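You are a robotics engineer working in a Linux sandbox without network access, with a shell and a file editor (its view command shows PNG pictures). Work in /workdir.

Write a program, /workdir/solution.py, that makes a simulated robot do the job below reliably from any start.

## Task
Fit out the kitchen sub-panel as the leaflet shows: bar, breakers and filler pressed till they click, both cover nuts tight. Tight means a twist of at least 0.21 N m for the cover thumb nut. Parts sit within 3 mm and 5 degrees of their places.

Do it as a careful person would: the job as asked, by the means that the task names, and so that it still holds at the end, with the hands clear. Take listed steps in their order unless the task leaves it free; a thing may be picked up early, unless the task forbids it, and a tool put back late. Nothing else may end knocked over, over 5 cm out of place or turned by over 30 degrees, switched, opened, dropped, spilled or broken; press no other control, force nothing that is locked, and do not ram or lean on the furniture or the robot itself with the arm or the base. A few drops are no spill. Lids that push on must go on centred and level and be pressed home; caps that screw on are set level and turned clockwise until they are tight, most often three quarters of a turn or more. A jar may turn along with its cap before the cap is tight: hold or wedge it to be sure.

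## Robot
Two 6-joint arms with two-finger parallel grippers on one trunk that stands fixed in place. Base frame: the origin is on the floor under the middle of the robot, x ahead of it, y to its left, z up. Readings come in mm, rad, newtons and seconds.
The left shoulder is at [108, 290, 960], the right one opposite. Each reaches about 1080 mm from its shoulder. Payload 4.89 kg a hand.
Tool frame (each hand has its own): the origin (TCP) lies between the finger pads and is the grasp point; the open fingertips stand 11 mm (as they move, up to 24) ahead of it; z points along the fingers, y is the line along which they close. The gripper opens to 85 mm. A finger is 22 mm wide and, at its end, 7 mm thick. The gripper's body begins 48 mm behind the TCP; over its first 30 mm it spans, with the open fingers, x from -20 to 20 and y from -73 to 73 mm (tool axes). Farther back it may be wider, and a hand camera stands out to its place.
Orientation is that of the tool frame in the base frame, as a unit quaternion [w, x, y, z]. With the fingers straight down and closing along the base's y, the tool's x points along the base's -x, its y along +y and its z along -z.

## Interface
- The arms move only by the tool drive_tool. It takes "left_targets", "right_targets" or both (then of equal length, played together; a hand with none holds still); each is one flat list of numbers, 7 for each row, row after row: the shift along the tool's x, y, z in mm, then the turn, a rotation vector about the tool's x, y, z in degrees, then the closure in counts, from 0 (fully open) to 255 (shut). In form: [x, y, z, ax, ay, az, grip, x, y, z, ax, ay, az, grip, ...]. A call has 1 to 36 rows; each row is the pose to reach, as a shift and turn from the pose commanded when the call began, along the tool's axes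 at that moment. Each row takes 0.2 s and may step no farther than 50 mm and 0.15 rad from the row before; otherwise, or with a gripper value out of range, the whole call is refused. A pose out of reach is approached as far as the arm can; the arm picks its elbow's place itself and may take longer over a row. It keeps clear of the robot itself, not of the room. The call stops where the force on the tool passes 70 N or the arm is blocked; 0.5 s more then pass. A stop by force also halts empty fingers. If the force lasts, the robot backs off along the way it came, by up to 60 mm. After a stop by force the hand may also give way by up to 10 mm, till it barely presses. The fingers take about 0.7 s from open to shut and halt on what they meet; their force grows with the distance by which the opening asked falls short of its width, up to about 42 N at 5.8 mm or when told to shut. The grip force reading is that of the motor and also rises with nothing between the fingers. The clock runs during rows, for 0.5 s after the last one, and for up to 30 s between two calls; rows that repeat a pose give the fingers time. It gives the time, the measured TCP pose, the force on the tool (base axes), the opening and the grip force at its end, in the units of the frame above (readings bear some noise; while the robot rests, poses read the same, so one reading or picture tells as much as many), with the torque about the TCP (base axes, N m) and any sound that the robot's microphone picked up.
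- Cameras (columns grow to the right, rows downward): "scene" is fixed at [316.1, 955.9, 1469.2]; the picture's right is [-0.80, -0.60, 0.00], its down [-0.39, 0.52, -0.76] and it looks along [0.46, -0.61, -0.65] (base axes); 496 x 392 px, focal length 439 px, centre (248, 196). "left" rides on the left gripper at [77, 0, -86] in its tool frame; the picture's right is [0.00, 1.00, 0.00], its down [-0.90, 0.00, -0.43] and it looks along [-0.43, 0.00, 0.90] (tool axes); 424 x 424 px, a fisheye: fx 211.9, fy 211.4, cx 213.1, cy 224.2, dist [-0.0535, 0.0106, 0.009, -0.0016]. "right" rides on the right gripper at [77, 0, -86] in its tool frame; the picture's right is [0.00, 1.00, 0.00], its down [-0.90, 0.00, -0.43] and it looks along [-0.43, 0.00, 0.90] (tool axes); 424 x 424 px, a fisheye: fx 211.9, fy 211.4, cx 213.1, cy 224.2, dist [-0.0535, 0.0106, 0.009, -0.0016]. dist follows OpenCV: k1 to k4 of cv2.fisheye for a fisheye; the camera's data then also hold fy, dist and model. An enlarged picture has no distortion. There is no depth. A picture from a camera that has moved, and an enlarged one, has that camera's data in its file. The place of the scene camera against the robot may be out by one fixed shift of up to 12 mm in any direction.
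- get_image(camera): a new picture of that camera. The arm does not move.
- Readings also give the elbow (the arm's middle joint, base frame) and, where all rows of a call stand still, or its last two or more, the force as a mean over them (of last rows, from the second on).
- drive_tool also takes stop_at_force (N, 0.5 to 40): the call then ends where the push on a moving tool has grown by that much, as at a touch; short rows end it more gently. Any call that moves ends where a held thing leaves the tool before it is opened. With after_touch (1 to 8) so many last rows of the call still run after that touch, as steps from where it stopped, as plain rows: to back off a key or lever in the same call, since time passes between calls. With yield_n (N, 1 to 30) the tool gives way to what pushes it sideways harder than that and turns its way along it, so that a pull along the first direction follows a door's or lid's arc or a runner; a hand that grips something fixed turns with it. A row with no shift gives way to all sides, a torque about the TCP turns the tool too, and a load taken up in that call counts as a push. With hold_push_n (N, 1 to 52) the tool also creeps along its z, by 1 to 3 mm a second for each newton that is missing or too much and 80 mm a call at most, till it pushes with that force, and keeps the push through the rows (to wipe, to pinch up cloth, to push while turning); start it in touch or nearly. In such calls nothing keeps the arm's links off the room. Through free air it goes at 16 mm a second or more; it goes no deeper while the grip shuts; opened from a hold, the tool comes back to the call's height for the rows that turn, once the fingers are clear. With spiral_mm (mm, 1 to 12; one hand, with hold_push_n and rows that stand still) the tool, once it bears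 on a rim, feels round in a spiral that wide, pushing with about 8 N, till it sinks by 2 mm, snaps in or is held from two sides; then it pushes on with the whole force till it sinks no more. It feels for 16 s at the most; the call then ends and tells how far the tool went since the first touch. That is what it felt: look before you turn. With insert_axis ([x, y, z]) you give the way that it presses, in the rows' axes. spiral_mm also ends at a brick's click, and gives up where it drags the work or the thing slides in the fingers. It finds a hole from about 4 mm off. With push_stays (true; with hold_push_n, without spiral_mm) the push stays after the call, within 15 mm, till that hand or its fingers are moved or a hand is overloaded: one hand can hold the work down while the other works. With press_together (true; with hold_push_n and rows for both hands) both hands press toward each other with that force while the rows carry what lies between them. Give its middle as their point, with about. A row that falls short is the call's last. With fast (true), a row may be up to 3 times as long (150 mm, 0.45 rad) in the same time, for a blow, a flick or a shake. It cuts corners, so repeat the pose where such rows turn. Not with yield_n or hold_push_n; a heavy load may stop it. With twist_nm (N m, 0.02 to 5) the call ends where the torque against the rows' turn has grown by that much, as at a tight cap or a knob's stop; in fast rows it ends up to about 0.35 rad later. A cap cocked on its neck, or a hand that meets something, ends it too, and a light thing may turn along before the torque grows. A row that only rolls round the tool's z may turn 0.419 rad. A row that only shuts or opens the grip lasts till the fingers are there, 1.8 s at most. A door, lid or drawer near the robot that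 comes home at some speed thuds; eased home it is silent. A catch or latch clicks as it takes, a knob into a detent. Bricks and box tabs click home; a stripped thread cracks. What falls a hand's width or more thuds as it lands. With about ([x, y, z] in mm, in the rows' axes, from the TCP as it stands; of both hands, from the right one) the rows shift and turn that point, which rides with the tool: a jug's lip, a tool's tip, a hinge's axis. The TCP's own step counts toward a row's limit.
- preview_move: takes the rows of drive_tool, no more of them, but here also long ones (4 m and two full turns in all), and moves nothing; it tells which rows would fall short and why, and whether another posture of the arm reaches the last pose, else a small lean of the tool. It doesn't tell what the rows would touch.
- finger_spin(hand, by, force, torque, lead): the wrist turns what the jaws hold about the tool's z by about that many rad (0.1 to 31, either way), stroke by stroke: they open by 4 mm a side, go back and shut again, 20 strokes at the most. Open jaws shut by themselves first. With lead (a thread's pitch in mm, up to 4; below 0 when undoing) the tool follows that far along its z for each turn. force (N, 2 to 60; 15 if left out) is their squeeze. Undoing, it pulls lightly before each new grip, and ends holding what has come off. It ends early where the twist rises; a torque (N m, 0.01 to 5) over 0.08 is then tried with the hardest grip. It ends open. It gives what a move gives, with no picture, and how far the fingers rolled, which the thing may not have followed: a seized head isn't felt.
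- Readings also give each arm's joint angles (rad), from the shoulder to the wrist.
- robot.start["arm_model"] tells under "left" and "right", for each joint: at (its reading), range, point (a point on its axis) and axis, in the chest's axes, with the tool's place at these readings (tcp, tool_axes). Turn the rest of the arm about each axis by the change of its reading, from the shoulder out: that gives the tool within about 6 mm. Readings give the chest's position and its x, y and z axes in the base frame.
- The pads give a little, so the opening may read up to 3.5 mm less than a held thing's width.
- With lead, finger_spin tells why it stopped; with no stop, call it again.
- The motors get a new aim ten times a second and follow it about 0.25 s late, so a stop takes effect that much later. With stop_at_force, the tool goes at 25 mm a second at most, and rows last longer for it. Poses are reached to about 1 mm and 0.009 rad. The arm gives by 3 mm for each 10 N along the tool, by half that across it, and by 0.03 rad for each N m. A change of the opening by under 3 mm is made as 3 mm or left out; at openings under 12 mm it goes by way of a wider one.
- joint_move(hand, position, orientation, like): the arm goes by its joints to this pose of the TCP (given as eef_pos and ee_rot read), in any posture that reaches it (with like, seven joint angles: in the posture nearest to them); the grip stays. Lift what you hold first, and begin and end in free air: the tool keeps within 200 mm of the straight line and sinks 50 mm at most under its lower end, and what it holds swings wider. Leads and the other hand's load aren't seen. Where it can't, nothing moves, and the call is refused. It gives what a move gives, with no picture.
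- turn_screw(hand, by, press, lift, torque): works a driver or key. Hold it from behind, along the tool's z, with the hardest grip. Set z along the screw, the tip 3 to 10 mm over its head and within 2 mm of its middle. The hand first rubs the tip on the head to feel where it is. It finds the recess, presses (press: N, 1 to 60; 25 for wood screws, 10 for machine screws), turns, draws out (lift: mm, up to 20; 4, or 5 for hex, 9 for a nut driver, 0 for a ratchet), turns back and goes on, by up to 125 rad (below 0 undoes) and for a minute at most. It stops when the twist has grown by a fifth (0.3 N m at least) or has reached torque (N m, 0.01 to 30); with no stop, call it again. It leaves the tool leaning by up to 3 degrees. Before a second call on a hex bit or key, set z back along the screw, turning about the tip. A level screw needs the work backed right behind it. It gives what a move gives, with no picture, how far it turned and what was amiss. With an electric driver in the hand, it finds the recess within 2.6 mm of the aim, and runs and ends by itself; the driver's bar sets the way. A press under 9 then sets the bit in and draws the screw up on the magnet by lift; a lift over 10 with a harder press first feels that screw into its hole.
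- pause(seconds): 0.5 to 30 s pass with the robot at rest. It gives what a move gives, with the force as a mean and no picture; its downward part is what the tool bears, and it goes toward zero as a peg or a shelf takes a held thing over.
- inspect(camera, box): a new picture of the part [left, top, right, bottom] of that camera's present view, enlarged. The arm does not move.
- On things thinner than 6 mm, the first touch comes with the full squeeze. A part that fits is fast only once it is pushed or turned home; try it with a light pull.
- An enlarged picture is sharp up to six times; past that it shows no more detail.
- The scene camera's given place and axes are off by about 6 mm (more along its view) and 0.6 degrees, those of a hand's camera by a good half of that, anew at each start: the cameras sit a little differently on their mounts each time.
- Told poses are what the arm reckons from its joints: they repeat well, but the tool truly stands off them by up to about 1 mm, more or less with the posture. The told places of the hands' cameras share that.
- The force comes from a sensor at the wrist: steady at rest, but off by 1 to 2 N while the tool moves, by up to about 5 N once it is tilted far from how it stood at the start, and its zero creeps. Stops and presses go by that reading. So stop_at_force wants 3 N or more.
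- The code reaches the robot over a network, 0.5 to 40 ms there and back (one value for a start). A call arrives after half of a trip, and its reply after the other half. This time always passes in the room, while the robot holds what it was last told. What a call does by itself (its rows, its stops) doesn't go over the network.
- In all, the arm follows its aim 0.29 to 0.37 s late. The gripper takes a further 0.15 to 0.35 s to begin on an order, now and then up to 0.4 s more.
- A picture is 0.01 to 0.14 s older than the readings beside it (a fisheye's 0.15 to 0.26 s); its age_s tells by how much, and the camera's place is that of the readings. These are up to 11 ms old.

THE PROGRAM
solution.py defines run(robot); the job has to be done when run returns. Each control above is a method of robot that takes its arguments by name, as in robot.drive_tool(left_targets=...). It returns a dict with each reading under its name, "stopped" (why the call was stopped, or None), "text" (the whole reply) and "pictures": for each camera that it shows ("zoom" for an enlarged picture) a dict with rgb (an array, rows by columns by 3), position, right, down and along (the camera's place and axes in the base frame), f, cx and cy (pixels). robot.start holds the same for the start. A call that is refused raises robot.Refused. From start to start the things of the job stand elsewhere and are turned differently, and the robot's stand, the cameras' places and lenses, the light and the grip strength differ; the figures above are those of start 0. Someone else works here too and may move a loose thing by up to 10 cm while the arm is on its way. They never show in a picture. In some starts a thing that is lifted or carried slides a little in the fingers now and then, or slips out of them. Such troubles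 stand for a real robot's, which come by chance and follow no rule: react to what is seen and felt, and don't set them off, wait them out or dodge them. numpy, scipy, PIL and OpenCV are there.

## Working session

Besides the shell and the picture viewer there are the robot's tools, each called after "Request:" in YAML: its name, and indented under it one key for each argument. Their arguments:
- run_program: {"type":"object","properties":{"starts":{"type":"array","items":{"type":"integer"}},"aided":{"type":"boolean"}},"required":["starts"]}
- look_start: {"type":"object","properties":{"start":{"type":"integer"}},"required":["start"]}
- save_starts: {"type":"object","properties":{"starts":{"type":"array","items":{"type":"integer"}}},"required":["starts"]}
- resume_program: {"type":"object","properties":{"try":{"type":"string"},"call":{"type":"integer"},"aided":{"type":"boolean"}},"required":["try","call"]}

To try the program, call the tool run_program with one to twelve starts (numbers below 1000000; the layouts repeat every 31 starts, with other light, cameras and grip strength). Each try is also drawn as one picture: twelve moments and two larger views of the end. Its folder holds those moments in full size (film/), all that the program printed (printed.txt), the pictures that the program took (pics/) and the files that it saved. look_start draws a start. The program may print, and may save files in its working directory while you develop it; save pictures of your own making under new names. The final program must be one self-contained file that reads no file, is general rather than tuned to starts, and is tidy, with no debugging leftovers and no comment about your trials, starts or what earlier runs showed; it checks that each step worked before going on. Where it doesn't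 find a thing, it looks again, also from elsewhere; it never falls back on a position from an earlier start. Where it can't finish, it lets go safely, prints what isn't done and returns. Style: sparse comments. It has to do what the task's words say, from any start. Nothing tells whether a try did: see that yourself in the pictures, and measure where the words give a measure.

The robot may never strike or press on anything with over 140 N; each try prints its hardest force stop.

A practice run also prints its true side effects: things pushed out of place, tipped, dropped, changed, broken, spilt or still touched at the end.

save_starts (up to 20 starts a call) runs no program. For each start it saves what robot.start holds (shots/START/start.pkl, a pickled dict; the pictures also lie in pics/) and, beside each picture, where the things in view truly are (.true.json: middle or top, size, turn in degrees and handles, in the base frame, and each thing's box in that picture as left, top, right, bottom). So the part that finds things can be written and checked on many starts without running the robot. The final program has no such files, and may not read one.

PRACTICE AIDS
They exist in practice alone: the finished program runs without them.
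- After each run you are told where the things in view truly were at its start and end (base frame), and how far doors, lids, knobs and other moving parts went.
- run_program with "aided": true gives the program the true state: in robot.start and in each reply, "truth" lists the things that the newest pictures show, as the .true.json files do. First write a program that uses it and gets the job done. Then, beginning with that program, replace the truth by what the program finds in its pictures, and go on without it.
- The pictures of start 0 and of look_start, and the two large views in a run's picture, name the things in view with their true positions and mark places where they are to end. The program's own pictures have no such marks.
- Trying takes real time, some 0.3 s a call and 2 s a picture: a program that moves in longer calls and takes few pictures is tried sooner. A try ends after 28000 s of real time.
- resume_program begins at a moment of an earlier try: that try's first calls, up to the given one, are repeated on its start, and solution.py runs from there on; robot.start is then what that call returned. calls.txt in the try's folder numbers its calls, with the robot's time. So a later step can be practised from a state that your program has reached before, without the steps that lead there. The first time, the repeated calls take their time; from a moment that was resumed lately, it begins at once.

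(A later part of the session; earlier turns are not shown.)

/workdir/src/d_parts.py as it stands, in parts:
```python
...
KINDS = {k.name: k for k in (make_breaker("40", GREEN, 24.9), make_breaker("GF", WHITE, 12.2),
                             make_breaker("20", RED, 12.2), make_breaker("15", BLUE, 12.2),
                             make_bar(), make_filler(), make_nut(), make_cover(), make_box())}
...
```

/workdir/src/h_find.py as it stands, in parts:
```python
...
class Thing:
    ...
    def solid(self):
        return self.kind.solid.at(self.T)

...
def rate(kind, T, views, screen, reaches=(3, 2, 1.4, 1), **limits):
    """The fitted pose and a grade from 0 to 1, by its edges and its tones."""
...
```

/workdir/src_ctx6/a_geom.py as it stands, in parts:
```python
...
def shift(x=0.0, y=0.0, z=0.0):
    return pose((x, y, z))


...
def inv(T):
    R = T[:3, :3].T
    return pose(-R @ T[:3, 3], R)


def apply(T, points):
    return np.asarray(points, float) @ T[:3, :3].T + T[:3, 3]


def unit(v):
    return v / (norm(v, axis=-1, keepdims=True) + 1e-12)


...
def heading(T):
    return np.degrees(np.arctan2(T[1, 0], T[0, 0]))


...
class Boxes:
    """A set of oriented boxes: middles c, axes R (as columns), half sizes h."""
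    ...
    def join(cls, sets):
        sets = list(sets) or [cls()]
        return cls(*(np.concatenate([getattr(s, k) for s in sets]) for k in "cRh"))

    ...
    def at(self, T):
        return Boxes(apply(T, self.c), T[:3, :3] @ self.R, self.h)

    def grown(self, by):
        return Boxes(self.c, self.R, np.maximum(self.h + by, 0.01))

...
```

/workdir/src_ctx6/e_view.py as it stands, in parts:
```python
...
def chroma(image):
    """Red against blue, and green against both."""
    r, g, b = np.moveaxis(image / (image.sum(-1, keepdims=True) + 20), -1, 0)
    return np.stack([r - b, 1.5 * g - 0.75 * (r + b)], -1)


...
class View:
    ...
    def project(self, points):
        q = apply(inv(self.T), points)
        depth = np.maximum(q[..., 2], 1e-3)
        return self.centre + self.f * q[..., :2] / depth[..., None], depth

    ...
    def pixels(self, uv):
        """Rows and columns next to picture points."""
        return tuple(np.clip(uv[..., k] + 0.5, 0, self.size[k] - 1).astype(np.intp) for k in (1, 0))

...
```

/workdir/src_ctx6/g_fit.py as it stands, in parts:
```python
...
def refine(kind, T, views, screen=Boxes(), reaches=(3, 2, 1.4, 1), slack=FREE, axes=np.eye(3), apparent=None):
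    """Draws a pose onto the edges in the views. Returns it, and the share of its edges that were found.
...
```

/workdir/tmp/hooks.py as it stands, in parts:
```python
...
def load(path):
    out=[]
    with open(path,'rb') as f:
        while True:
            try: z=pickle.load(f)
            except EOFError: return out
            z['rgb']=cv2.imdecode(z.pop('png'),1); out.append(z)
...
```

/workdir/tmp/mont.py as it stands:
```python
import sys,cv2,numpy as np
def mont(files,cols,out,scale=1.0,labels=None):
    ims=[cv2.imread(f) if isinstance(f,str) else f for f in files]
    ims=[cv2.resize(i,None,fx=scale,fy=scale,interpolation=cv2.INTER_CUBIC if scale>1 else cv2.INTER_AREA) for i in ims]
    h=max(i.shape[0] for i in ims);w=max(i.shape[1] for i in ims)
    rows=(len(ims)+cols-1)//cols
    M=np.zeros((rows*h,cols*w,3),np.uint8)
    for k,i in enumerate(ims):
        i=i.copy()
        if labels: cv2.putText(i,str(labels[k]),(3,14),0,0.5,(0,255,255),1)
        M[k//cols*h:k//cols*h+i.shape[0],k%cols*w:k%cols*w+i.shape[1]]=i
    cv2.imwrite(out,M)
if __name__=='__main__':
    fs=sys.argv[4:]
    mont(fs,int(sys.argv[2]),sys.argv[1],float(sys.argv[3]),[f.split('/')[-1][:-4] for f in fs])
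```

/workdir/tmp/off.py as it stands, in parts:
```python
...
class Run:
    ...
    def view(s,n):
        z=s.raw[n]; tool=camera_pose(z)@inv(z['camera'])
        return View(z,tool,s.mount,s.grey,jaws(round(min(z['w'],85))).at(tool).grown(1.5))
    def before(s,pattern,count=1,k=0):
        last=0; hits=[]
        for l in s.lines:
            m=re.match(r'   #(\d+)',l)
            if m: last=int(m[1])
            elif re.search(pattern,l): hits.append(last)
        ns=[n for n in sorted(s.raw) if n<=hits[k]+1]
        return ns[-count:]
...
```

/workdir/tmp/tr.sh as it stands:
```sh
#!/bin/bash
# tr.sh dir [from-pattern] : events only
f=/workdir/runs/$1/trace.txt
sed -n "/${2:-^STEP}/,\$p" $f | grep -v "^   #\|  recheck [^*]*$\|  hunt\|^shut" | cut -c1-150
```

```bash
cd /workdir; tmp/tr.sh 027_start78 | sed -n '/STEP 15/,$p' | head -120
```

```text
STEP 15 breaker in slot 5
  recheck 15 0.82 0.24 0.59 *
MOVE 15 [ -50.11 -280.37   34.5 ] tilt 0.00 w 44 58 slope 0.00 
  hover 0.91 0.53 0.51
  sight 15 0.95 [ 0.07 -0.03  0.47]
DROP 15 breaker in slot 5 4 10 {}
TROUBLE a part slipped out of the left hand
found 15 [-35.64 -16.6   32.81] 90.52
  recheck 15 0.89 0.47 0.47 *
MOVE 15 [-35.47 -16.65  32.99] tilt 90.94 w 74.00 84 slope 0.00 rough [ -30.   -325.     20.85] 90.94
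  hover 0.89 0.51 0.13
TROUBLE the fingers did not close on the part
  recheck 15 0.83 4.65 5.06 *
DRAG 15 [ -0. -25.   0.] 0.00
  recheck 15 0.88 14.78 0.98 *
MOVE 15 [-38.63 -28.39  32.61] tilt 89.09 w 60.00 68 slope 28.85  [ -30.  -340.    12.2] 90.00
  hover 0.90 0.50 0.24
  sight 15 0.41 [-0.58 -0.02  0.19]
  watch 0.75
SLIDE 15 0.88 [-0.61 -0.01 -0.16] 0.00 down [0.26 0.   0.97]
  recheck 15 0.94 0.13 0.26 *
MOVE 15 [  54.74 -214.97   34.5 ] tilt 0.00 w 44 58 slope 0.00 
  hover 0.92 0.07 0.12
  sight 15 0.95 [-0.23 -0.01  0.39]
  watch 0.90
  box [-0.83  0.45 -0.  ] 0.17 0.54
landed [-1.37 -0.27  5.59] [ 0.08  0.16 -0.01] for [-0. -0. -0.]
  watch 0.95
landed [-0.58 -0.07  6.88] [ 0.08 -0.16  0.07] for [-0. -0. -0.]
  watch 0.95
landed [-1.17 -0.07  5.67] [-0.    0.08 -0.09] for [ 0.3 -0.  -0. ]
  watch 0.94
landed [-1.37  0.02  5.37] [ 0.08  0.16 -0.09] for [ 0.3 -0.  -0. ]
  watch 0.94
landed [-0.97 -0.38  5.87] [ 0.08  0.16 -0.09] for [ 0.3 -0.  -0. ]
  watch 0.94
landed [-0.76 -0.07  6.27] [-0.    0.41 -0.01] for [ 0.3 -0.  -0. ]
  watch 0.95
landed [-0.48 -0.17  6.57] [-0.08  0.    0.07] for [ 0.3 -0.  -0. ]
  watch 0.92
landed [ 0.53 -0.07 10.37] [ 0.08  0.16 -0.01] for [ 0.6 -0.  -0. ]
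  watch 0.94
landed [-0.38  0.73  7.47] [ 0.08  0.16 -0.26] for [ 0.3  0.6 -0. ]
  watch 0.95
landed [-0.38 -0.26  7.08] [-0.08  0.    0.23] for [ 0.3 -0.9 -0. ]
  watch 0.94
landed [-0.37  0.14  7.18] [-0.16  0.24 -0.01] for [ 0.6  0.6 -0. ]
  watch 0.40
SLIDE 15 0.94 [ 0.35 -0.02  1.84] 0.00 down [ 0. -0.  1.]
landed [ 1.1   0.08 11.24] [-0.08  0.   -0.01] for [ 0.6  0.6 -0. ]
  watch 0.92
landed [ 0.   -1.32 11.14] [-0.16 -0.08 -0.09] for [ 0.3 -0.9 -0. ]
  watch 0.93
landed [-0.5  -0.02  6.94] [-0.16  0.08 -0.09] for [ 0.3  0.9 -0. ]
  watch 0.92
landed [-0.3   0.68  8.14] [ 0.08  0.16 -0.09] for [ 0.6  0.9 -0. ]
  watch 0.94
landed [-0.39  0.98  7.64] [ 0.16  0.41 -0.09] for [ 0.6  0.9 -0. ]
  watch 0.93
TROUBLE the 15 did not go into its seat
  watch 0.91
  recheck 15 0.92 1.36 0.14 *
MOVE 15 [ -18.72 -235.24   34.5 ] tilt 0.00 w 44 58 slope 0.00 
  hover 0.91 0.31 0.20
  sight 15 0.93 [-0.26 -0.02 -0.06]
  watch 0.88
  box [0.64 0.03 0.  ] -0.11 0.61
landed [ 0.55 -0.19 10.3 ] [ 0.24 -0.08  0.18] for [-0. -0. -0.]
  watch 0.91
landed [-0.14  0.41 10.41] [ 0.24 -0.08 -0.14] for [-0.3 -0.  -0. ]
  watch 0.90
landed [ 0.06 -0.67 10.4 ] [-0.   -0.    0.02] for [-0.3 -0.6 -0. ]
  watch 0.90
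landed [-0.44 -1.28 10.2 ] [ 0.   -0.   -0.23] for [-0.6 -0.3 -0. ]
  watch 0.90
landed [-1.04 -0.28  7.5 ] [-0.   -0.    0.02] for [-0.6 -0.  -0. ]
  watch 0.91
landed [ 0.55  0.92 10.2 ] [0.16 0.   0.02] for [ 0.6  0.6 -0. ]
  watch 0.88
landed [-1.05  0.03  7.1 ] [-0.16 -0.16  0.02] for [-0.6  0.6 -0. ]
  watch 0.89
landed [-1.45  0.92  6.4 ] [-0.08 -0.08  0.02] for [-0.6  0.9 -0. ]
  watch 0.89
landed [ 1.25  0.33 10.39] [-0.    0.    0.18] for [ 0.9  0.3 -0. ]
  watch 0.87
landed [-1.53  1.02  6.29] [-0.08  0.4  -0.23] for [-0.3  0.9 -0. ]
  watch 0.87
landed [-1.35  0.72  6.99] [-0.08  0.08 -0.23] for [-0.3  0.9 -0. ]
  watch 0.88
landed [-1.25 -0.19  6.69] [ 0.08  0.08 -0.14] for [-0. -0. -0.]
  watch 0.88
landed [-1.16  0.8   6.59] [ 0.24 -0.08  0.1 ] for [-0.3  0.9 -0. ]
  watch 0.87
landed [ 0.05  0.12 10.09] [-0.08  0.08  0.1 ] for [-0. -0. -0.]
  watch 0.89
landed [ 1.25 -1.08 10.29] [ 0.08 -0.08  0.02] for [ 0.9 -0.9 -0. ]
  watch 0.89
landed [-1.66  1.11  5.79] [0.08 0.08 0.02] for [-0.3  1.2 -0. ]
  watch 0.88
TROUBLE the 15 did not go into its seat
  watch 0.93
  recheck 15 0.91 0.55 0.28 *
MOVE 15 [ -19.76 -235.36   34.5 ] tilt 0.00 w 44 58 slope 0.00 
  hover 0.91 0.44 0.20
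  sight 15 0.92 [-0.02 -0.02  0.05]
  watch 0.89
  box [0.22 0.09 0.  ] -0.10 0.63
landed [-0.    0.02 10.4 ] [ 0.08 -0.16  0.12] for [-0. -0. -0.]
  watch 0.90
landed [ 1.2  -0.68 10.3 ] [ 0.08 -0.16 -0.05] for [ 0.3 -0.6 -0. ]
  watch 0.90
landed [-1.3   0.01  6.71] [ 0.16 -0.08 -0.05] for [-0.3 -0.6 -0. ]
  watch 0.91
landed [ 0.5   0.52 10.31] [ 0.08 -0.16 -0.05] for [ 0.3  0.6 -0. ]
  watch 0.90
landed [ 0.1  -0.08 10.31] [ 0.16 -0.08 -0.05] for [-0.3 -0.6 -0. ]
  watch 0.90
landed [ 0.21 -1.07 10.2 ] [-0.08 -0.   -0.05] for [-0.3 -0.9 -0. ]
  watch 0.90
landed [-1.59  0.41  6.7 ] [-0.    0.08 -0.13] for [-0.6  0.6 -0. ]
```

```bash
cd /workdir; tmp/tr.sh 027_start82 | sed -n '/STEP cover/,$p' | head -120
```

```text
STEP cover
  box [ 0.43 -0.12  0.  ] -0.04 0.85
  recheck cover 0.93 0.44 0.06 *
MOVE cover [-46.7  292.83  26.46] tilt 0.13 w 14 28 slope 0.13 
  hover 0.94 0.12 0.03
  sight cover 0.87 [-0.44  0.04  0.21]
DROP cover 15 20 {}
TROUBLE a part slipped out of the left hand
cover [-0.23  0.05 58.51] -1.36 0.87
seated cover 0.90 [-0.74  0.23  0.54] [ 0.04 -0.06 -0.35]
STEP filler plate
  recheck filler 0.91 0.26 0.56 *
MOVE filler [-188.53   82.95   12.1 ] tilt 90.00 w 16.00 30 slope 30.00  [-100. -325.   15.] 0.00
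  hover 0.82 0.34 0.21
  sight filler 0.20 [-0.49  0.    0.03]
  watch 0.13
  recheck filler 0.83 0.31 0.54 *
MOVE filler [ -99.72 -325.04   15.  ] tilt 0.00 w 16 30 slope 0.00 
  hover 0.84 0.31 0.10
  sight filler 0.87 [-0.53 -0.01  1.  ]
DROP filler plate 14 20 {}
TROUBLE a part slipped out of the left hand
found filler [-63.33 -88.23  84.77] 25.38
  recheck filler 0.83 0.74 1.62 *
MOVE filler [-63.31 -88.1   85.47] tilt 25.55 w 24.00 38 slope 16.20  [-100. -325.   15.] 0.00
  hover 0.75 0.19 0.21
  sight filler 0.57 [-0.06 -0.01  0.  ]
  watch 0.57
  recheck filler 0.89 0.50 0.35 *
MOVE filler [-100.3 -325.4   15. ] tilt 0.00 w 16 30 slope 0.00 
  hover 0.84 0.24 0.18
  sight filler 0.82 [-0.59 -0.01  0.57]
DROP filler plate 5 11 {}
TROUBLE a part slipped out of the left hand
found filler [ -68.65 -107.41   82.99] 22.93
  recheck filler 0.87 1.24 0.92 *
MOVE filler [ -68.22 -106.8    82.11] tilt 23.49 w 16 30 slope 23.49 
  hover 0.92 1.15 0.66
  sight filler 0.80 [-0.81 -0.02 -0.72]
  watch 0.70
SLIDE filler 0.82 [-0.19 -0.02  0.79] 2.58 down [-0.  0.  1.]
landed [ 1.04  0.07 -0.85] [-0.11 -0.14 -0.13] for [-0. -0. -0.]
seated filler 0.80 [-0.28  0.03 -0.19] [ 1.1  -0.88  0.64]
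STEP left thumb nut
  recheck nut 0.86 0.19 0.84 *
MOVE nut [  54.9  -289.87    8.  ] tilt 0.00 w 26.80 40 slope 7.50  [-100. -325.    8.] 0.00
  hover 0.86 0.56 0.10
  sight nut 0.94 [ 0.58 -0.03 -1.32]
  watch 0.93
  recheck nut 0.88 0.77 2.68 *
MOVE nut [ -99.34 -325.77    8.  ] tilt 0.00 w 26.80 40 slope 0.00 
  hover 0.89 0.42 0.01
  sight nut 0.99 [ 1.05 -0.02 -1.64]
DROP left thumb nut 10 19 {}
TROUBLE a part slipped out of the left hand
found nut [39.04  4.87 74.12] 90.70
  recheck nut 0.84 0.59 4.25 *
MOVE nut [39.28  4.89 74.78] tilt 89.88 w 26.80 40 slope 0.12  [-100. -325.   13.] 90.00
  hover 0.91 0.30 0.62
  sight nut 0.50 [ 1.09 -0.   -0.92]
  watch 0.93
  recheck nut 0.89 0.61 1.79 *
MOVE nut [  54.9  -355.04    8.  ] tilt 0.00 w 26.80 40 slope 15.00  [-100.  380.    8.] 0.00
  hover 0.84 0.51 0.03
  sight nut 0.85 [ 0.91 -0.02 -1.95]
  watch 0.89
  recheck nut 0.90 0.98 3.94 *
MOVE nut [-100.42  379.12    8.  ] tilt 0.00 w 26.80 40 slope 0.00 
  hover 0.89 0.26 0.15
  sight nut 0.89 [ 0.74 -0.02 -1.42]
  watch 0.88
DROP left thumb nut 13 24 {'stop_at_force': 5}
TROUBLE a part slipped out of the left hand
TROUBLE a part slipped out of the left hand
found nut [16.65 46.29 79.69] 89.69
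  recheck nut 0.64 3.15 177.16 *
MOVE nut [19.43 46.62 80.18] tilt 81.82 w 26.80 34 slope 39.55  [-100.    245.     13.58] 90.00
  hover 0.37 0.61 1.16
TROUBLE the nut has moved
  recheck nut 0.61 0.61 3.79 *
MOVE nut [19.59 46.4  79.68] tilt 81.22 w 26.80 34 slope 39.54  [-100.    245.     13.58] 90.00
  hover 0.35 0.77 0.49
TROUBLE the fingers met something on their way
  recheck nut 0.59 1.39 1.12 *
MOVE nut [19.73 45.11 80.09] tilt 81.83 w 26.80 34 slope 39.56  [-100.    245.     13.58] 90.00
  hover 0.33 0.70 0.56
TROUBLE the fingers met something on their way
  recheck nut 0.64 0.37 2.62 *
MOVE nut [20.   44.83 80.22] tilt 81.31 w 26.80 34 slope 39.55  [-100.    245.     13.58] 90.00
  hover 0.34 1.07 1.04
TROUBLE the nut has moved
  recheck nut 0.88 1.10 1.91 *
MOVE nut [ -98.92 -325.06   13.  ] tilt 90.00 w 26.80 40 slope 0.00  [-100. -325.   13.] 90.00
  hover 0.93 0.16 0.89
  sight nut 0.91 [ 0.34 -0.03 -0.76]
  watch 0.93
  recheck nut 0.92 0.39 2.20 *
MOVE nut [ -99.83 -325.24   13.  ] tilt 90.00 w 26.80 40 slope 0.00  [-100. -325.   13.] 90.00
  hover 0.88 0.16 0.56
  sight nut 0.88 [ 0.31 -0.02 -0.67]
  watch 0.94
  recheck nut 0.86 0.30 1.26 *
MOVE nut [ -99.97 -325.09   13.  ] tilt 90.00 w 26.80 40 slope 30.00  [-100. -325.    8.] 0.00
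  hover 0.90 0.37 0.04
  sight nut 0.77 [ 0.45 -0.02 -1.07]
  watch 0.82
  recheck nut 0.84 0.44 1.53 *
MOVE nut [ -99.73 -324.94    8.  ] tilt 0.00 w 26.80 40 slope 0.00 
  hover 0.87 0.32 0.05
  sight nut 0.92 [ 0.68 -0.04 -1.67]
  watch 0.92
landed [-0.23  0.64 27.81] [-0.09  0.31  0.09] for [-0. -0. -0.]
  watch 0.93
TROUBLE the left hand did not arrive: stopped in row 2 (left hand): the force on the tool passed its limit at 77 N (the readings are from after the st
  watch 0.93
  recheck nut 0.86 0.72 1.97 *
MOVE nut [ -99.68 -324.68    8.  ] tilt 0.00 w 26.80 40 slope 0.00 
  hover 0.85 0.20 0.01
  sight nut 0.97 [ 0.88 -0.03 -1.76]
  watch 0.93
```

```bash
cd /workdir; grep -n "DROP left thumb nut 13" runs/027_start82/trace.txt; sed -n '/DROP left thumb nut 13/,$p' runs/027_start82/trace.txt | head -60 | cut -c1-200
```

```text
667:DROP left thumb nut 13 24 {'stop_at_force': 5}
DROP left thumb nut 13 24 {'stop_at_force': 5}
   #614 drive l23 t1504 {'stop_at_force': 5} [948.0, 493.2, 849.8] F [-0.3, 0.6, 0.0] w 38.30 0.00 STOP sim: the held thing left the tool 
TROUBLE a part slipped out of the left hand
   #615 drive l5 t1506  [947.9, 493.4, 849.9] F [-0.7, 1.0, 0.0] w 25.90 43.10  
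   #616 drive l8 t1508  [947.4, 491.9, 918.7] F [-2.1, -3.6, -26.3] w 26.70 42.80  
   #617 drive l3 t1510  [948.4, 493.7, 924.4] F [-2.1, -4.0, -26.7] w 26.70 42.70  
   #618 drive l16 t1511  [924.7, 536.2, 917.7] F [-0.8, 0.2, 0.1] w 0.00 34.30 STOP stopped in row 4 (left hand): the held thing left the tool; the commanded pose is now the measured one 
TROUBLE a part slipped out of the left hand
   #619 drive l5 t1513  [924.8, 535.6, 918.1] F [-0.5, 0.2, 0.1] w 0.00 34.70  
   #620 drive l1 t1514  [924.8, 535.6, 918.1] F [-0.2, 0.5, 0.1] w 30.00 0.10  
   #621 drive l4 t1516  [924.7, 535.5, 924.2] F [-0.4, 0.0, -0.2] w 30.00 0.10  
   #622 drive l25 t1522  [911.7, 506.8, 1002.1] F [-0.3, 0.4, -0.4] w 30.00 0.20  
   #624 drive l28 t1528  [882.0, 534.6, 1000.5] F [-1.0, 0.2, -0.1] w 30.00 0.00  
   #626 drive l23 t1533  [883.0, 672.1, 953.8] F [0.2, -0.8, 0.6] w 30.00 0.00  
  hunt [826. 534. 782.]
  hunt [871. 452. 838.]
  hunt [940. 526. 821.] nut 0.88 13.15
  hunt [969. 538. 778.]
  hunt [976. 537. 776.]
  hunt [824. 533. 789.]
  hunt [936. 539. 783.]
  hunt [893. 540. 781.]
  hunt [855. 451. 835.]
  hunt [869. 539. 782.]
  hunt [913. 429. 834.] nut 0.65 2.48
  hunt [978. 536. 775.]
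found nut [16.65 46.29 79.69] 89.69
   #628 drive l1 t1542  [883.0, 672.0, 953.8] F [0.4, -0.3, 0.1] w 84.80 0.10  
   #629 drive l10 t1553  [887.4, 463.5, 965.0] F [-0.3, 0.2, 0.2] w 84.80 0.00  
   #631 drive l25 t1558  [940.1, 381.1, 974.9] F [-0.7, 0.6, -0.7] w 84.80 0.10  
  recheck nut 0.64 3.15 177.16 *
MOVE nut [19.43 46.62 80.18] tilt 81.82 w 26.80 34 slope 39.55  [-100.    245.     13.58] 90.00
   #633 drive l25 t1571  [919.8, 441.7, 875.4] F [0.0, -0.6, 0.3] w 84.80 0.10  
  hover 0.37 0.61 1.16
TROUBLE the nut has moved
   #635 drive l7 t1573  [919.8, 441.6, 924.3] F [-0.1, -0.7, 0.0] w 84.80 0.00  
   #636 drive l6 t1581  [890.3, 463.4, 965.5] F [-0.5, -0.2, 0.5] w 84.80 0.20  
   #638 drive l25 t1587  [943.2, 381.7, 975.0] F [-1.4, 0.4, -0.9] w 84.80 0.00  
  recheck nut 0.61 0.61 3.79 *
MOVE nut [19.59 46.4  79.68] tilt 81.22 w 26.80 34 slope 39.54  [-100.    245.     13.58] 90.00
   #640 drive l25 t1601  [924.1, 441.7, 874.8] F [0.0, -0.8, 1.0] w 84.80 0.10  
  hover 0.35 0.77 0.49
   #642 drive l1 t1603  [924.1, 441.8, 874.9] F [0.2, -1.0, 1.0] w 34.30 0.10  
   #643 drive l12 t1606 {'stop_at_force': 6} [925.2, 423.6, 855.5] F [0.7, -1.4, 2.5] w 34.30 0.10 STOP stopped in row 12 (left hand): force got 
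shut 34.30 26.80
   #644 drive l1 t1606  [925.2, 423.9, 855.3] F [0.9, -2.1, 2.2] w 34.30 0.00  
   #645 drive l5 t1608  [924.5, 440.6, 874.9] F [0.4, -1.5, 0.3] w 34.30 0.10  
TROUBLE the fingers met something on their way
   #646 drive l7 t1610  [923.8, 440.9, 924.6] F [-0.4, -0.9, 0.2] w 34.30 0.10  
   #647 drive l1 t1612  [923.8, 440.9, 924.6] F [-0.3, -0.9, 0.1] w 85.30 0.00  
   #648 drive l6 t1621  [890.5, 462.9, 965.4] F [0.3, -0.3, 0.5] w 85.30 0.10  
   #650 drive l25 t1627  [942.9, 381.1, 974.8] F [-1.1, 0.0, -1.1] w 85.30 0.00  
  recheck nut 0.59 1.39 1.12 *
MOVE nut [19.73 45.11 80.09] tilt 81.83 w 26.80 34 slope 39.56  [-100.    245.     13.58] 90.00
   #652 drive l25 t1640  [916.0, 440.0, 875.0] F [0.2, -1.7, 0.4] w 85.30 0.10  
  hover 0.33 0.70 0.56
   #654 drive l1 t1642  [916.0, 440.0, 875.0] F [0.1, -1.8, -0.3] w 34.00 0.00  
   #655 drive l12 t1645 {'stop_at_force': 6} [917.6, 423.0, 855.7] F [0.7, -1.7, 1.9] w 34.00 0.20 STOP stopped in row 11 (left hand): force got 
shut 34.00 26.80
   #656 drive l1 t1646  [917.4, 423.3, 855.8] F [0.1, -1.9, 1.6] w 34.00 0.10  
```

```bash
cd /workdir/tmp; cat > t20.py <<'E'
from off import *
r=Run('027_start78')
S=[]
with open(r.dir+'/states.pkl','rb') as f:
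    while True:
        try: S.append(pickle.load(f))
        except EOFError: break
ks=[i for i,l in enumerate([l for l in r.lines if l.startswith('  box ')])]
for k in ks:
    n=r.before('^  box ',1,k)[0]
    s=[s for s in S if s['n']<n][-1]
    v=r.view(n); kind=KINDS['box']
    name=s['tag'][1]
    held=KINDS[name]
    screen=Boxes.join(KINDS[a].solid.at(T) for a,T in s['fitted'])+held.solid.at(v.tool@inv(held.holds[0].G))+held.solid.at(v.tool@inv(held.holds[1].G))
    out=[]
    for dx,dy in [(0,0),(-3,0),(3,0),(0,3),(0,-3),(-6,0),(6,0)]:
        T,share=refine(kind,s['box']@shift(dx,dy),[v],screen.grown(1),slack=(2,2,.01,.01,.01,.3))
        out.append('(%.1f %.1f %.2f|%.2f)'%(*(T-r.box)[:2,3],heading(T)-heading(r.box),share))
    print(n,name,*out)
E
python3 t20.py; grep -i "box\|panel" ../runs/027_start78/*.txt | grep -v trace | head
```

```text
95 bar (-0.3 0.1 0.04|0.68) (-2.6 0.1 -0.01|0.36) (2.6 0.1 0.02|0.47) (-0.4 3.2 0.03|0.60) (-0.3 -3.1 0.06|0.65) (-6.1 0.1 0.00|0.38) (5.6 0.2 -0.01|0.32)
143 40 (-0.0 -0.0 0.01|0.83) (-2.7 0.1 -0.00|0.47) (0.4 -0.0 0.06|0.77) (-0.0 2.1 0.02|0.55) (0.0 -2.4 0.07|0.59) (-6.5 0.0 0.00|0.63) (5.6 0.0 0.05|0.53)
185 GF (0.1 -0.0 -0.01|0.91) (-2.6 0.0 -0.01|0.61) (2.5 -0.0 0.03|0.51) (0.0 3.5 0.01|0.67) (0.0 -3.1 0.01|0.66) (-6.5 0.0 0.01|0.62) (5.8 -0.0 0.01|0.58)
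232 20 (-0.1 -0.3 -0.05|0.88) (-2.7 -0.2 0.01|0.61) (2.7 -0.2 0.01|0.62) (-0.1 3.3 -0.01|0.69) (-0.1 -3.2 0.00|0.75) (-6.6 -0.1 0.02|0.59) (7.2 -0.2 -0.01|0.63)
323 15 (0.6 0.7 -0.07|0.67) (-2.1 0.7 -0.10|0.90) (3.1 0.6 -0.07|0.52) (0.6 3.9 -0.04|0.56) (0.4 -2.6 -0.06|0.48) (-7.1 0.7 -0.05|0.67) (6.2 0.6 0.05|0.69)
425 15 (-0.2 -0.2 -0.03|0.44) (-1.9 -0.1 -0.04|0.85) (3.5 -0.2 -0.01|0.54) (-0.1 3.2 -0.00|0.32) (-0.9 -3.4 -0.02|0.40) (-7.0 -0.0 -0.07|0.65) (7.3 -0.1 -0.04|0.58)
527 15 (1.0 -0.2 -0.16|0.55) (-1.8 -0.2 -0.14|0.79) (3.5 -0.1 -0.12|0.57) (0.9 3.2 -0.15|0.43) (0.9 -3.2 -0.14|0.47) (-6.7 -0.0 -0.18|0.60) (7.4 -0.1 -0.13|0.57)
629 15 (1.1 0.1 -0.25|0.57) (-1.9 0.1 -0.23|0.85) (3.4 0.1 -0.18|0.62) (1.0 3.4 -0.26|0.46) (1.0 -3.4 -0.24|0.42) (-4.5 0.1 -0.26|0.48) (7.3 -0.0 -0.33|0.60)
```

```bash
cd /workdir/tmp; cat > t21.py <<'E'
from off import *
r=Run('027_start84')
print(r.grey)
kind=KINDS['nut']
for ns in ([172,174],[176,178,180]):
    vs=[r.view(n) for n in ns]
    T=r.box@shift(-100,380)
    T,share=refine(kind,T,vs)
    print(ns,share,rate(kind,T,vs,Boxes())[1])
    for v in vs:
        uv=v.project(apply(T,kind.spots))[0]; eye=v.T[:3,3]
        seen=(unit(eye-apply(T,kind.spots))*(kind.normals@T[:3,:3].T)).sum(1)>.25
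        im=v.image*(40/v.grey)
        c=im[v.pixels(uv)][seen]
        b=im[v.pixels(v.project(apply(T,[(30,0,0),(-30,0,0),(0,-30,0),(0,22,0)]))[0])]
        print(' nut',c.mean(1).round(),'chroma',np.hypot(*chroma(c).T).round(2),'board',b.mean(1).round())
E
python3 t21.py
```

```text
[32.0172081  30.23429871 26.41307068]
[172, 174] 0.790776048705435 0.4417794679400721
 nut [ 80. 134.  46. 134. 136. 139. 143. 146.] chroma [0.03 0.06 0.03 0.06 0.06 0.06 0.06 0.06] board [117.  47. 112. 109.]
 nut [102.  95. 110.  94.  93.  93.  92.  94.] chroma [0.05 0.06 0.05 0.06 0.06 0.06 0.06 0.06] board [132.  54. 126. 124.]
[176, 178, 180] 0.8762559124276023 0.5403797950482417
 nut [106. 102. 117. 102.  99. 101. 100. 102.] chroma [0.05 0.06 0.05 0.05 0.06 0.05 0.05 0.05] board [140.  63. 135. 133.]
 nut [ 44. 122. 119. 122. 121. 122. 121. 122.] chroma [0.02 0.06 0.05 0.06 0.06 0.05 0.05 0.06] board [131.  56. 123. 120.]
 nut [ 70. 102. 102. 104.  98. 100. 102. 103.] chroma [0.03 0.06 0.05 0.05 0.06 0.05 0.06 0.06] board [126.  52. 118. 117.]
```

```bash
cd /workdir; cp -r src src_ctx7; cat tmp/reg.py; cat tmp/ed.py; ls runs | tail -50; nproc; du -sh runs
```

```text
"""regression of the first survey: reg.py run..."""
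from off import *
import time
hooks.STATE['echo']=False
hooks.note=lambda *a:None
import h_find; h_find.note=lambda *a:None
num=lambda l:[float(x) for x in re.findall(r'-?\d+\.?\d*',l[l.index('['):])]
for name in sys.argv[1:]:
    r=Run(name); i0=next(i for i,l in enumerate(r.lines) if l.startswith('STEP'))
    old=[(l.split()[1],np.array(num(l)[:3]),num(l)[3]) for l in r.lines[:i0] if l.startswith('found')]
    c=num([l for l in r.lines if l.startswith('cover [')][0]); cover=Thing(KINDS['cover'],pose(apply(r.box,c[:3]))@turn(EZ,c[3]))
    V=[r.view(n) for n in r.before('^  hunt',18,0)]
    known=FIXTURES.at(r.box)+Thing(KINDS['box'],r.box).solid+cover.solid
    pts=apply(r.box,np.array(list(itertools.product(np.arange(-270,230,6),np.arange(-430,200,6),(4,12,20,28,52)))))
    t=time.time(); found=recognise([p for p in PARTS if p!='cover'],V,pts,known)
    new=[(f.kind.name,apply(inv(r.box),f.middle),f.tilt) for f in found]
    same=lambda a,b:a[0]==b[0] and norm(a[1]-b[1])<3 and abs(a[2]-b[2])<12
    f=lambda L,M:[(a[0],a[1].round().tolist(),round(a[2])) for a in L if not any(same(a,b) for b in M)]
    print(name,len(old),len(new),'%.0fs'%(time.time()-t),'only old',f(old,new),'only new',f(new,old),flush=True)
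def sub(f,a,b,n=1):
    f='/workdir/src/'+f; s=open(f).read(); assert s.count(a)>=1,(f,a); open(f,'w').write(s.replace(a,b) if n==0 else s.replace(a,b,n))
def between(f,a,b,new):
    f='/workdir/src/'+f; s=open(f).read(); i=s.index(a); j=s.index(b,i); open(f,'w').write(s[:i]+new+s[j:])
022_start0
023_start1
023_start10
023_start12
023_start13
023_start18
023_start23
023_start3
023_start4
023_start5
023_start6
023_start7
023_start8
024_start11
024_start14
024_start15
024_start16
024_start19
024_start20
024_start24
024_start26
024_start28
024_start29
024_start44
025_start62
025_start63
025_start64
025_start65
025_start66
025_start67
025_start68
025_start69
025_start70
025_start71
025_start72
025_start73
026_start1
026_start4
027_start74
027_start75
027_start76
027_start77
027_start78
027_start79
027_start80
027_start81
027_start82
027_start83
027_start84
027_start85
2
7.8G	runs
```

```bash
cd /workdir/tmp; df -h /workdir | tail -1; cat > t22.py <<'E'
from off import *
import glob,os
for d in sorted(glob.glob('/workdir/runs/02[357]_*')):
    r=Run(os.path.basename(d))
    ns=sorted(r.raw)[7:30]
    L=[];C=[]
    for n in ns:
        v=r.view(n); im=cv2.resize(v.image,None,fx=.25,fy=.25,interpolation=cv2.INTER_AREA)*(40/v.grey).astype(np.float32)
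        c=chroma(im); b=(c[...,0]>.1)&(np.abs(c[...,1])<.08)
        L.append(im.mean(2)[b]); C.append(c[b])
    L=np.concatenate(L);C=np.concatenate(C)
    print(os.path.basename(d),r.grey.round(),np.percentile(L,[5,25,50,75,95,99]).round(),np.median(C,0).round(2))
E
python3 t22.py
```

```text
/dev/vda        252G  9.3G   72G  12% /
023_start1 [52. 49. 46.] [ 18.  35.  52.  64.  95. 111.] [ 0.15 -0.01]
023_start10 [40. 42. 43.] [ 15.  35.  56.  71. 105. 126.] [ 0.15 -0.01]
023_start12 [47. 44. 43.] [ 20.  40.  56.  74. 109. 132.] [ 0.15 -0.01]
023_start13 [49. 48. 47.] [ 17.  33.  51.  63.  98. 119.] [ 0.15 -0.01]
023_start18 [49. 46. 42.] [ 17.  32.  51.  69.  98. 115.] [ 0.15 -0.01]
023_start23 [35. 34. 33.] [ 22.  40.  65.  83. 125. 147.] [ 0.16 -0.01]
023_start3 [46. 40. 36.] [ 16.  35.  50.  62.  94. 107.] [ 0.16 -0.01]
023_start4 [52. 49. 45.] [14. 30. 39. 53. 74. 91.] [ 0.15 -0.01]
023_start5 [53. 52. 50.] [ 20.  36.  57.  73. 109. 128.] [ 0.15 -0.01]
023_start6 [40. 38. 37.] [ 21.  40.  64.  86. 123. 150.] [ 0.15 -0.01]
023_start7 [37. 38. 38.] [ 24.  43.  68.  92. 135. 156.] [ 0.15 -0.01]
023_start8 [37. 36. 34.] [ 20.  35.  57.  73. 109. 129.] [ 0.16 -0.01]
025_start62 [41. 41. 38.] [ 21.  39.  61.  81. 119. 144.] [ 0.15 -0.01]
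025_start63 [55. 50. 45.] [14. 33. 41. 53. 77. 92.] [ 0.15 -0.01]
025_start64 [48. 42. 39.] [ 14.  33.  52.  75. 107. 128.] [ 0.14 -0.01]
025_start65 [28. 32. 34.] [ 21.  42.  70.  88. 130. 150.] [ 0.16 -0.02]
025_start66 [38. 38. 39.] [ 20.  38.  58.  77. 112. 139.] [ 0.16 -0.01]
025_start67 [45. 41. 39.] [ 19.  34.  54.  71. 107. 128.] [ 0.15 -0.01]
025_start68 [48. 45. 42.] [ 17.  34.  45.  60.  92. 120.] [ 0.14 -0.01]
025_start69 [37. 36. 34.] [ 19.  34.  55.  77. 112. 131.] [ 0.16 -0.01]
025_start70 [31. 30. 28.] [ 21.  41.  70.  93. 138. 165.] [ 0.16 -0.01]
025_start71 [47. 51. 52.] [ 16.  33.  44.  57.  85. 102.] [ 0.15 -0.01]
025_start72 [39. 41. 43.] [ 17.  37.  58.  73. 113. 133.] [ 0.16 -0.02]
025_start73 [44. 46. 49.] [ 15.  35.  44.  58.  81. 110.] [ 0.15 -0.02]
027_start74 [51. 47. 44.] [ 17.  35.  54.  71. 101. 120.] [ 0.15 -0.01]
027_start75 [66. 62. 59.] [14. 27. 40. 56. 71. 91.] [ 0.14 -0.01]
027_start76 [44. 42. 41.] [ 19.  38.  57.  74. 108. 126.] [ 0.15 -0.01]
027_start77 [53. 49. 45.] [ 17.  34.  52.  63.  94. 112.] [ 0.15 -0.01]
027_start78 [47. 47. 46.] [ 17.  31.  57.  72. 103. 122.] [ 0.15 -0.01]
027_start79 [45. 41. 37.] [ 21.  38.  50.  66.  98. 120.] [ 0.16 -0.01]
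027_start80 [55. 53. 49.] [ 14.  29.  51.  70. 103. 118.] [ 0.14 -0.01]
027_start81 [56. 52. 48.] [ 18.  30.  46.  60.  93. 106.] [ 0.15 -0.01]
027_start82 [42. 40. 37.] [ 16.  34.  49.  67.  97. 114.] [ 0.15 -0.01]
027_start83 [44. 45. 46.] [ 20.  41.  56.  73. 101. 119.] [ 0.15 -0.01]
027_start84 [32. 30. 26.] [ 18.  39.  56.  86. 129. 159.] [ 0.15 -0.02]
027_start85 [47. 50. 50.] [ 22.  40.  64.  77. 110. 125.] [ 0.15 -0.02]
```

```bash
cd /workdir; grep -A3 "sight cover" runs/023_start1/trace.txt | cut -c1-150; grep -B1 "^shut" runs/023_start1/trace.txt | grep drive | awk '{for(i=1;i<=NF;i++) if($i=="F") print $(i+1),$(i+2),$(i+3)}' | tr '\n' ' '; echo; for r in runs/02[37]_*; do grep -A1 "  sight" $r/trace.txt | grep drive | awk '{for(i=1;i<=NF;i++) if($i=="F") print $(i+3)}' | tr -d ']' ; done | sort -n | sed -n '1,8p;$p' | tr '\n' ' '
```

```text
  sight cover 0.79 [-0.25  0.02  0.48]
   #478 drive l9 t1102  [799.4, 661.7, 865.2] F [-0.6, -0.7, -3.4] w 14.00 42.90  
   #479 drive l21 t1107  [863.1, 349.4, 882.9] F [-0.7, -0.3, -3.8] w 14.00 43.20  
  watch 0.76
[0.2, -0.8, 0.7] [-1.9, 1.8, 3.5] [0.5, -0.6, 1.4] [-0.8, -0.1, 1.8] [-0.2, -0.5, 0.8] [-0.6, -1.0, 1.0] [-2.5, -1.0, 0.4] [-0.4, -0.7, 0.7] [0.6, -2.2, 2.2] [0.1, -0.7, 1.4] [0.2, -0.3, 1.4] [-0.4, -0.3, 3.5] [0.1, -0.2, 1.4] [-0.2, -0.4, 0.9] [-0.4, -0.7, 0.7] [-1.4, -0.7, 0.9] [-2.2, -1.4, 1.1] [-0.4, -0.3, 1.2] [-1.8, -0.1, 4.1] [-0.3, -0.2, 1.1] [0.4, 1.3, 2.0] [-0.6, -0.6, 0.8] [-0.7, -0.3, 1.0] [-0.7, 0.8, 0.3] [-0.6, -0.2, 1.0] 
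-5.3 -5.1 -5.0 -4.7 -4.7 -4.6 -4.6 -4.5 2.8 
```

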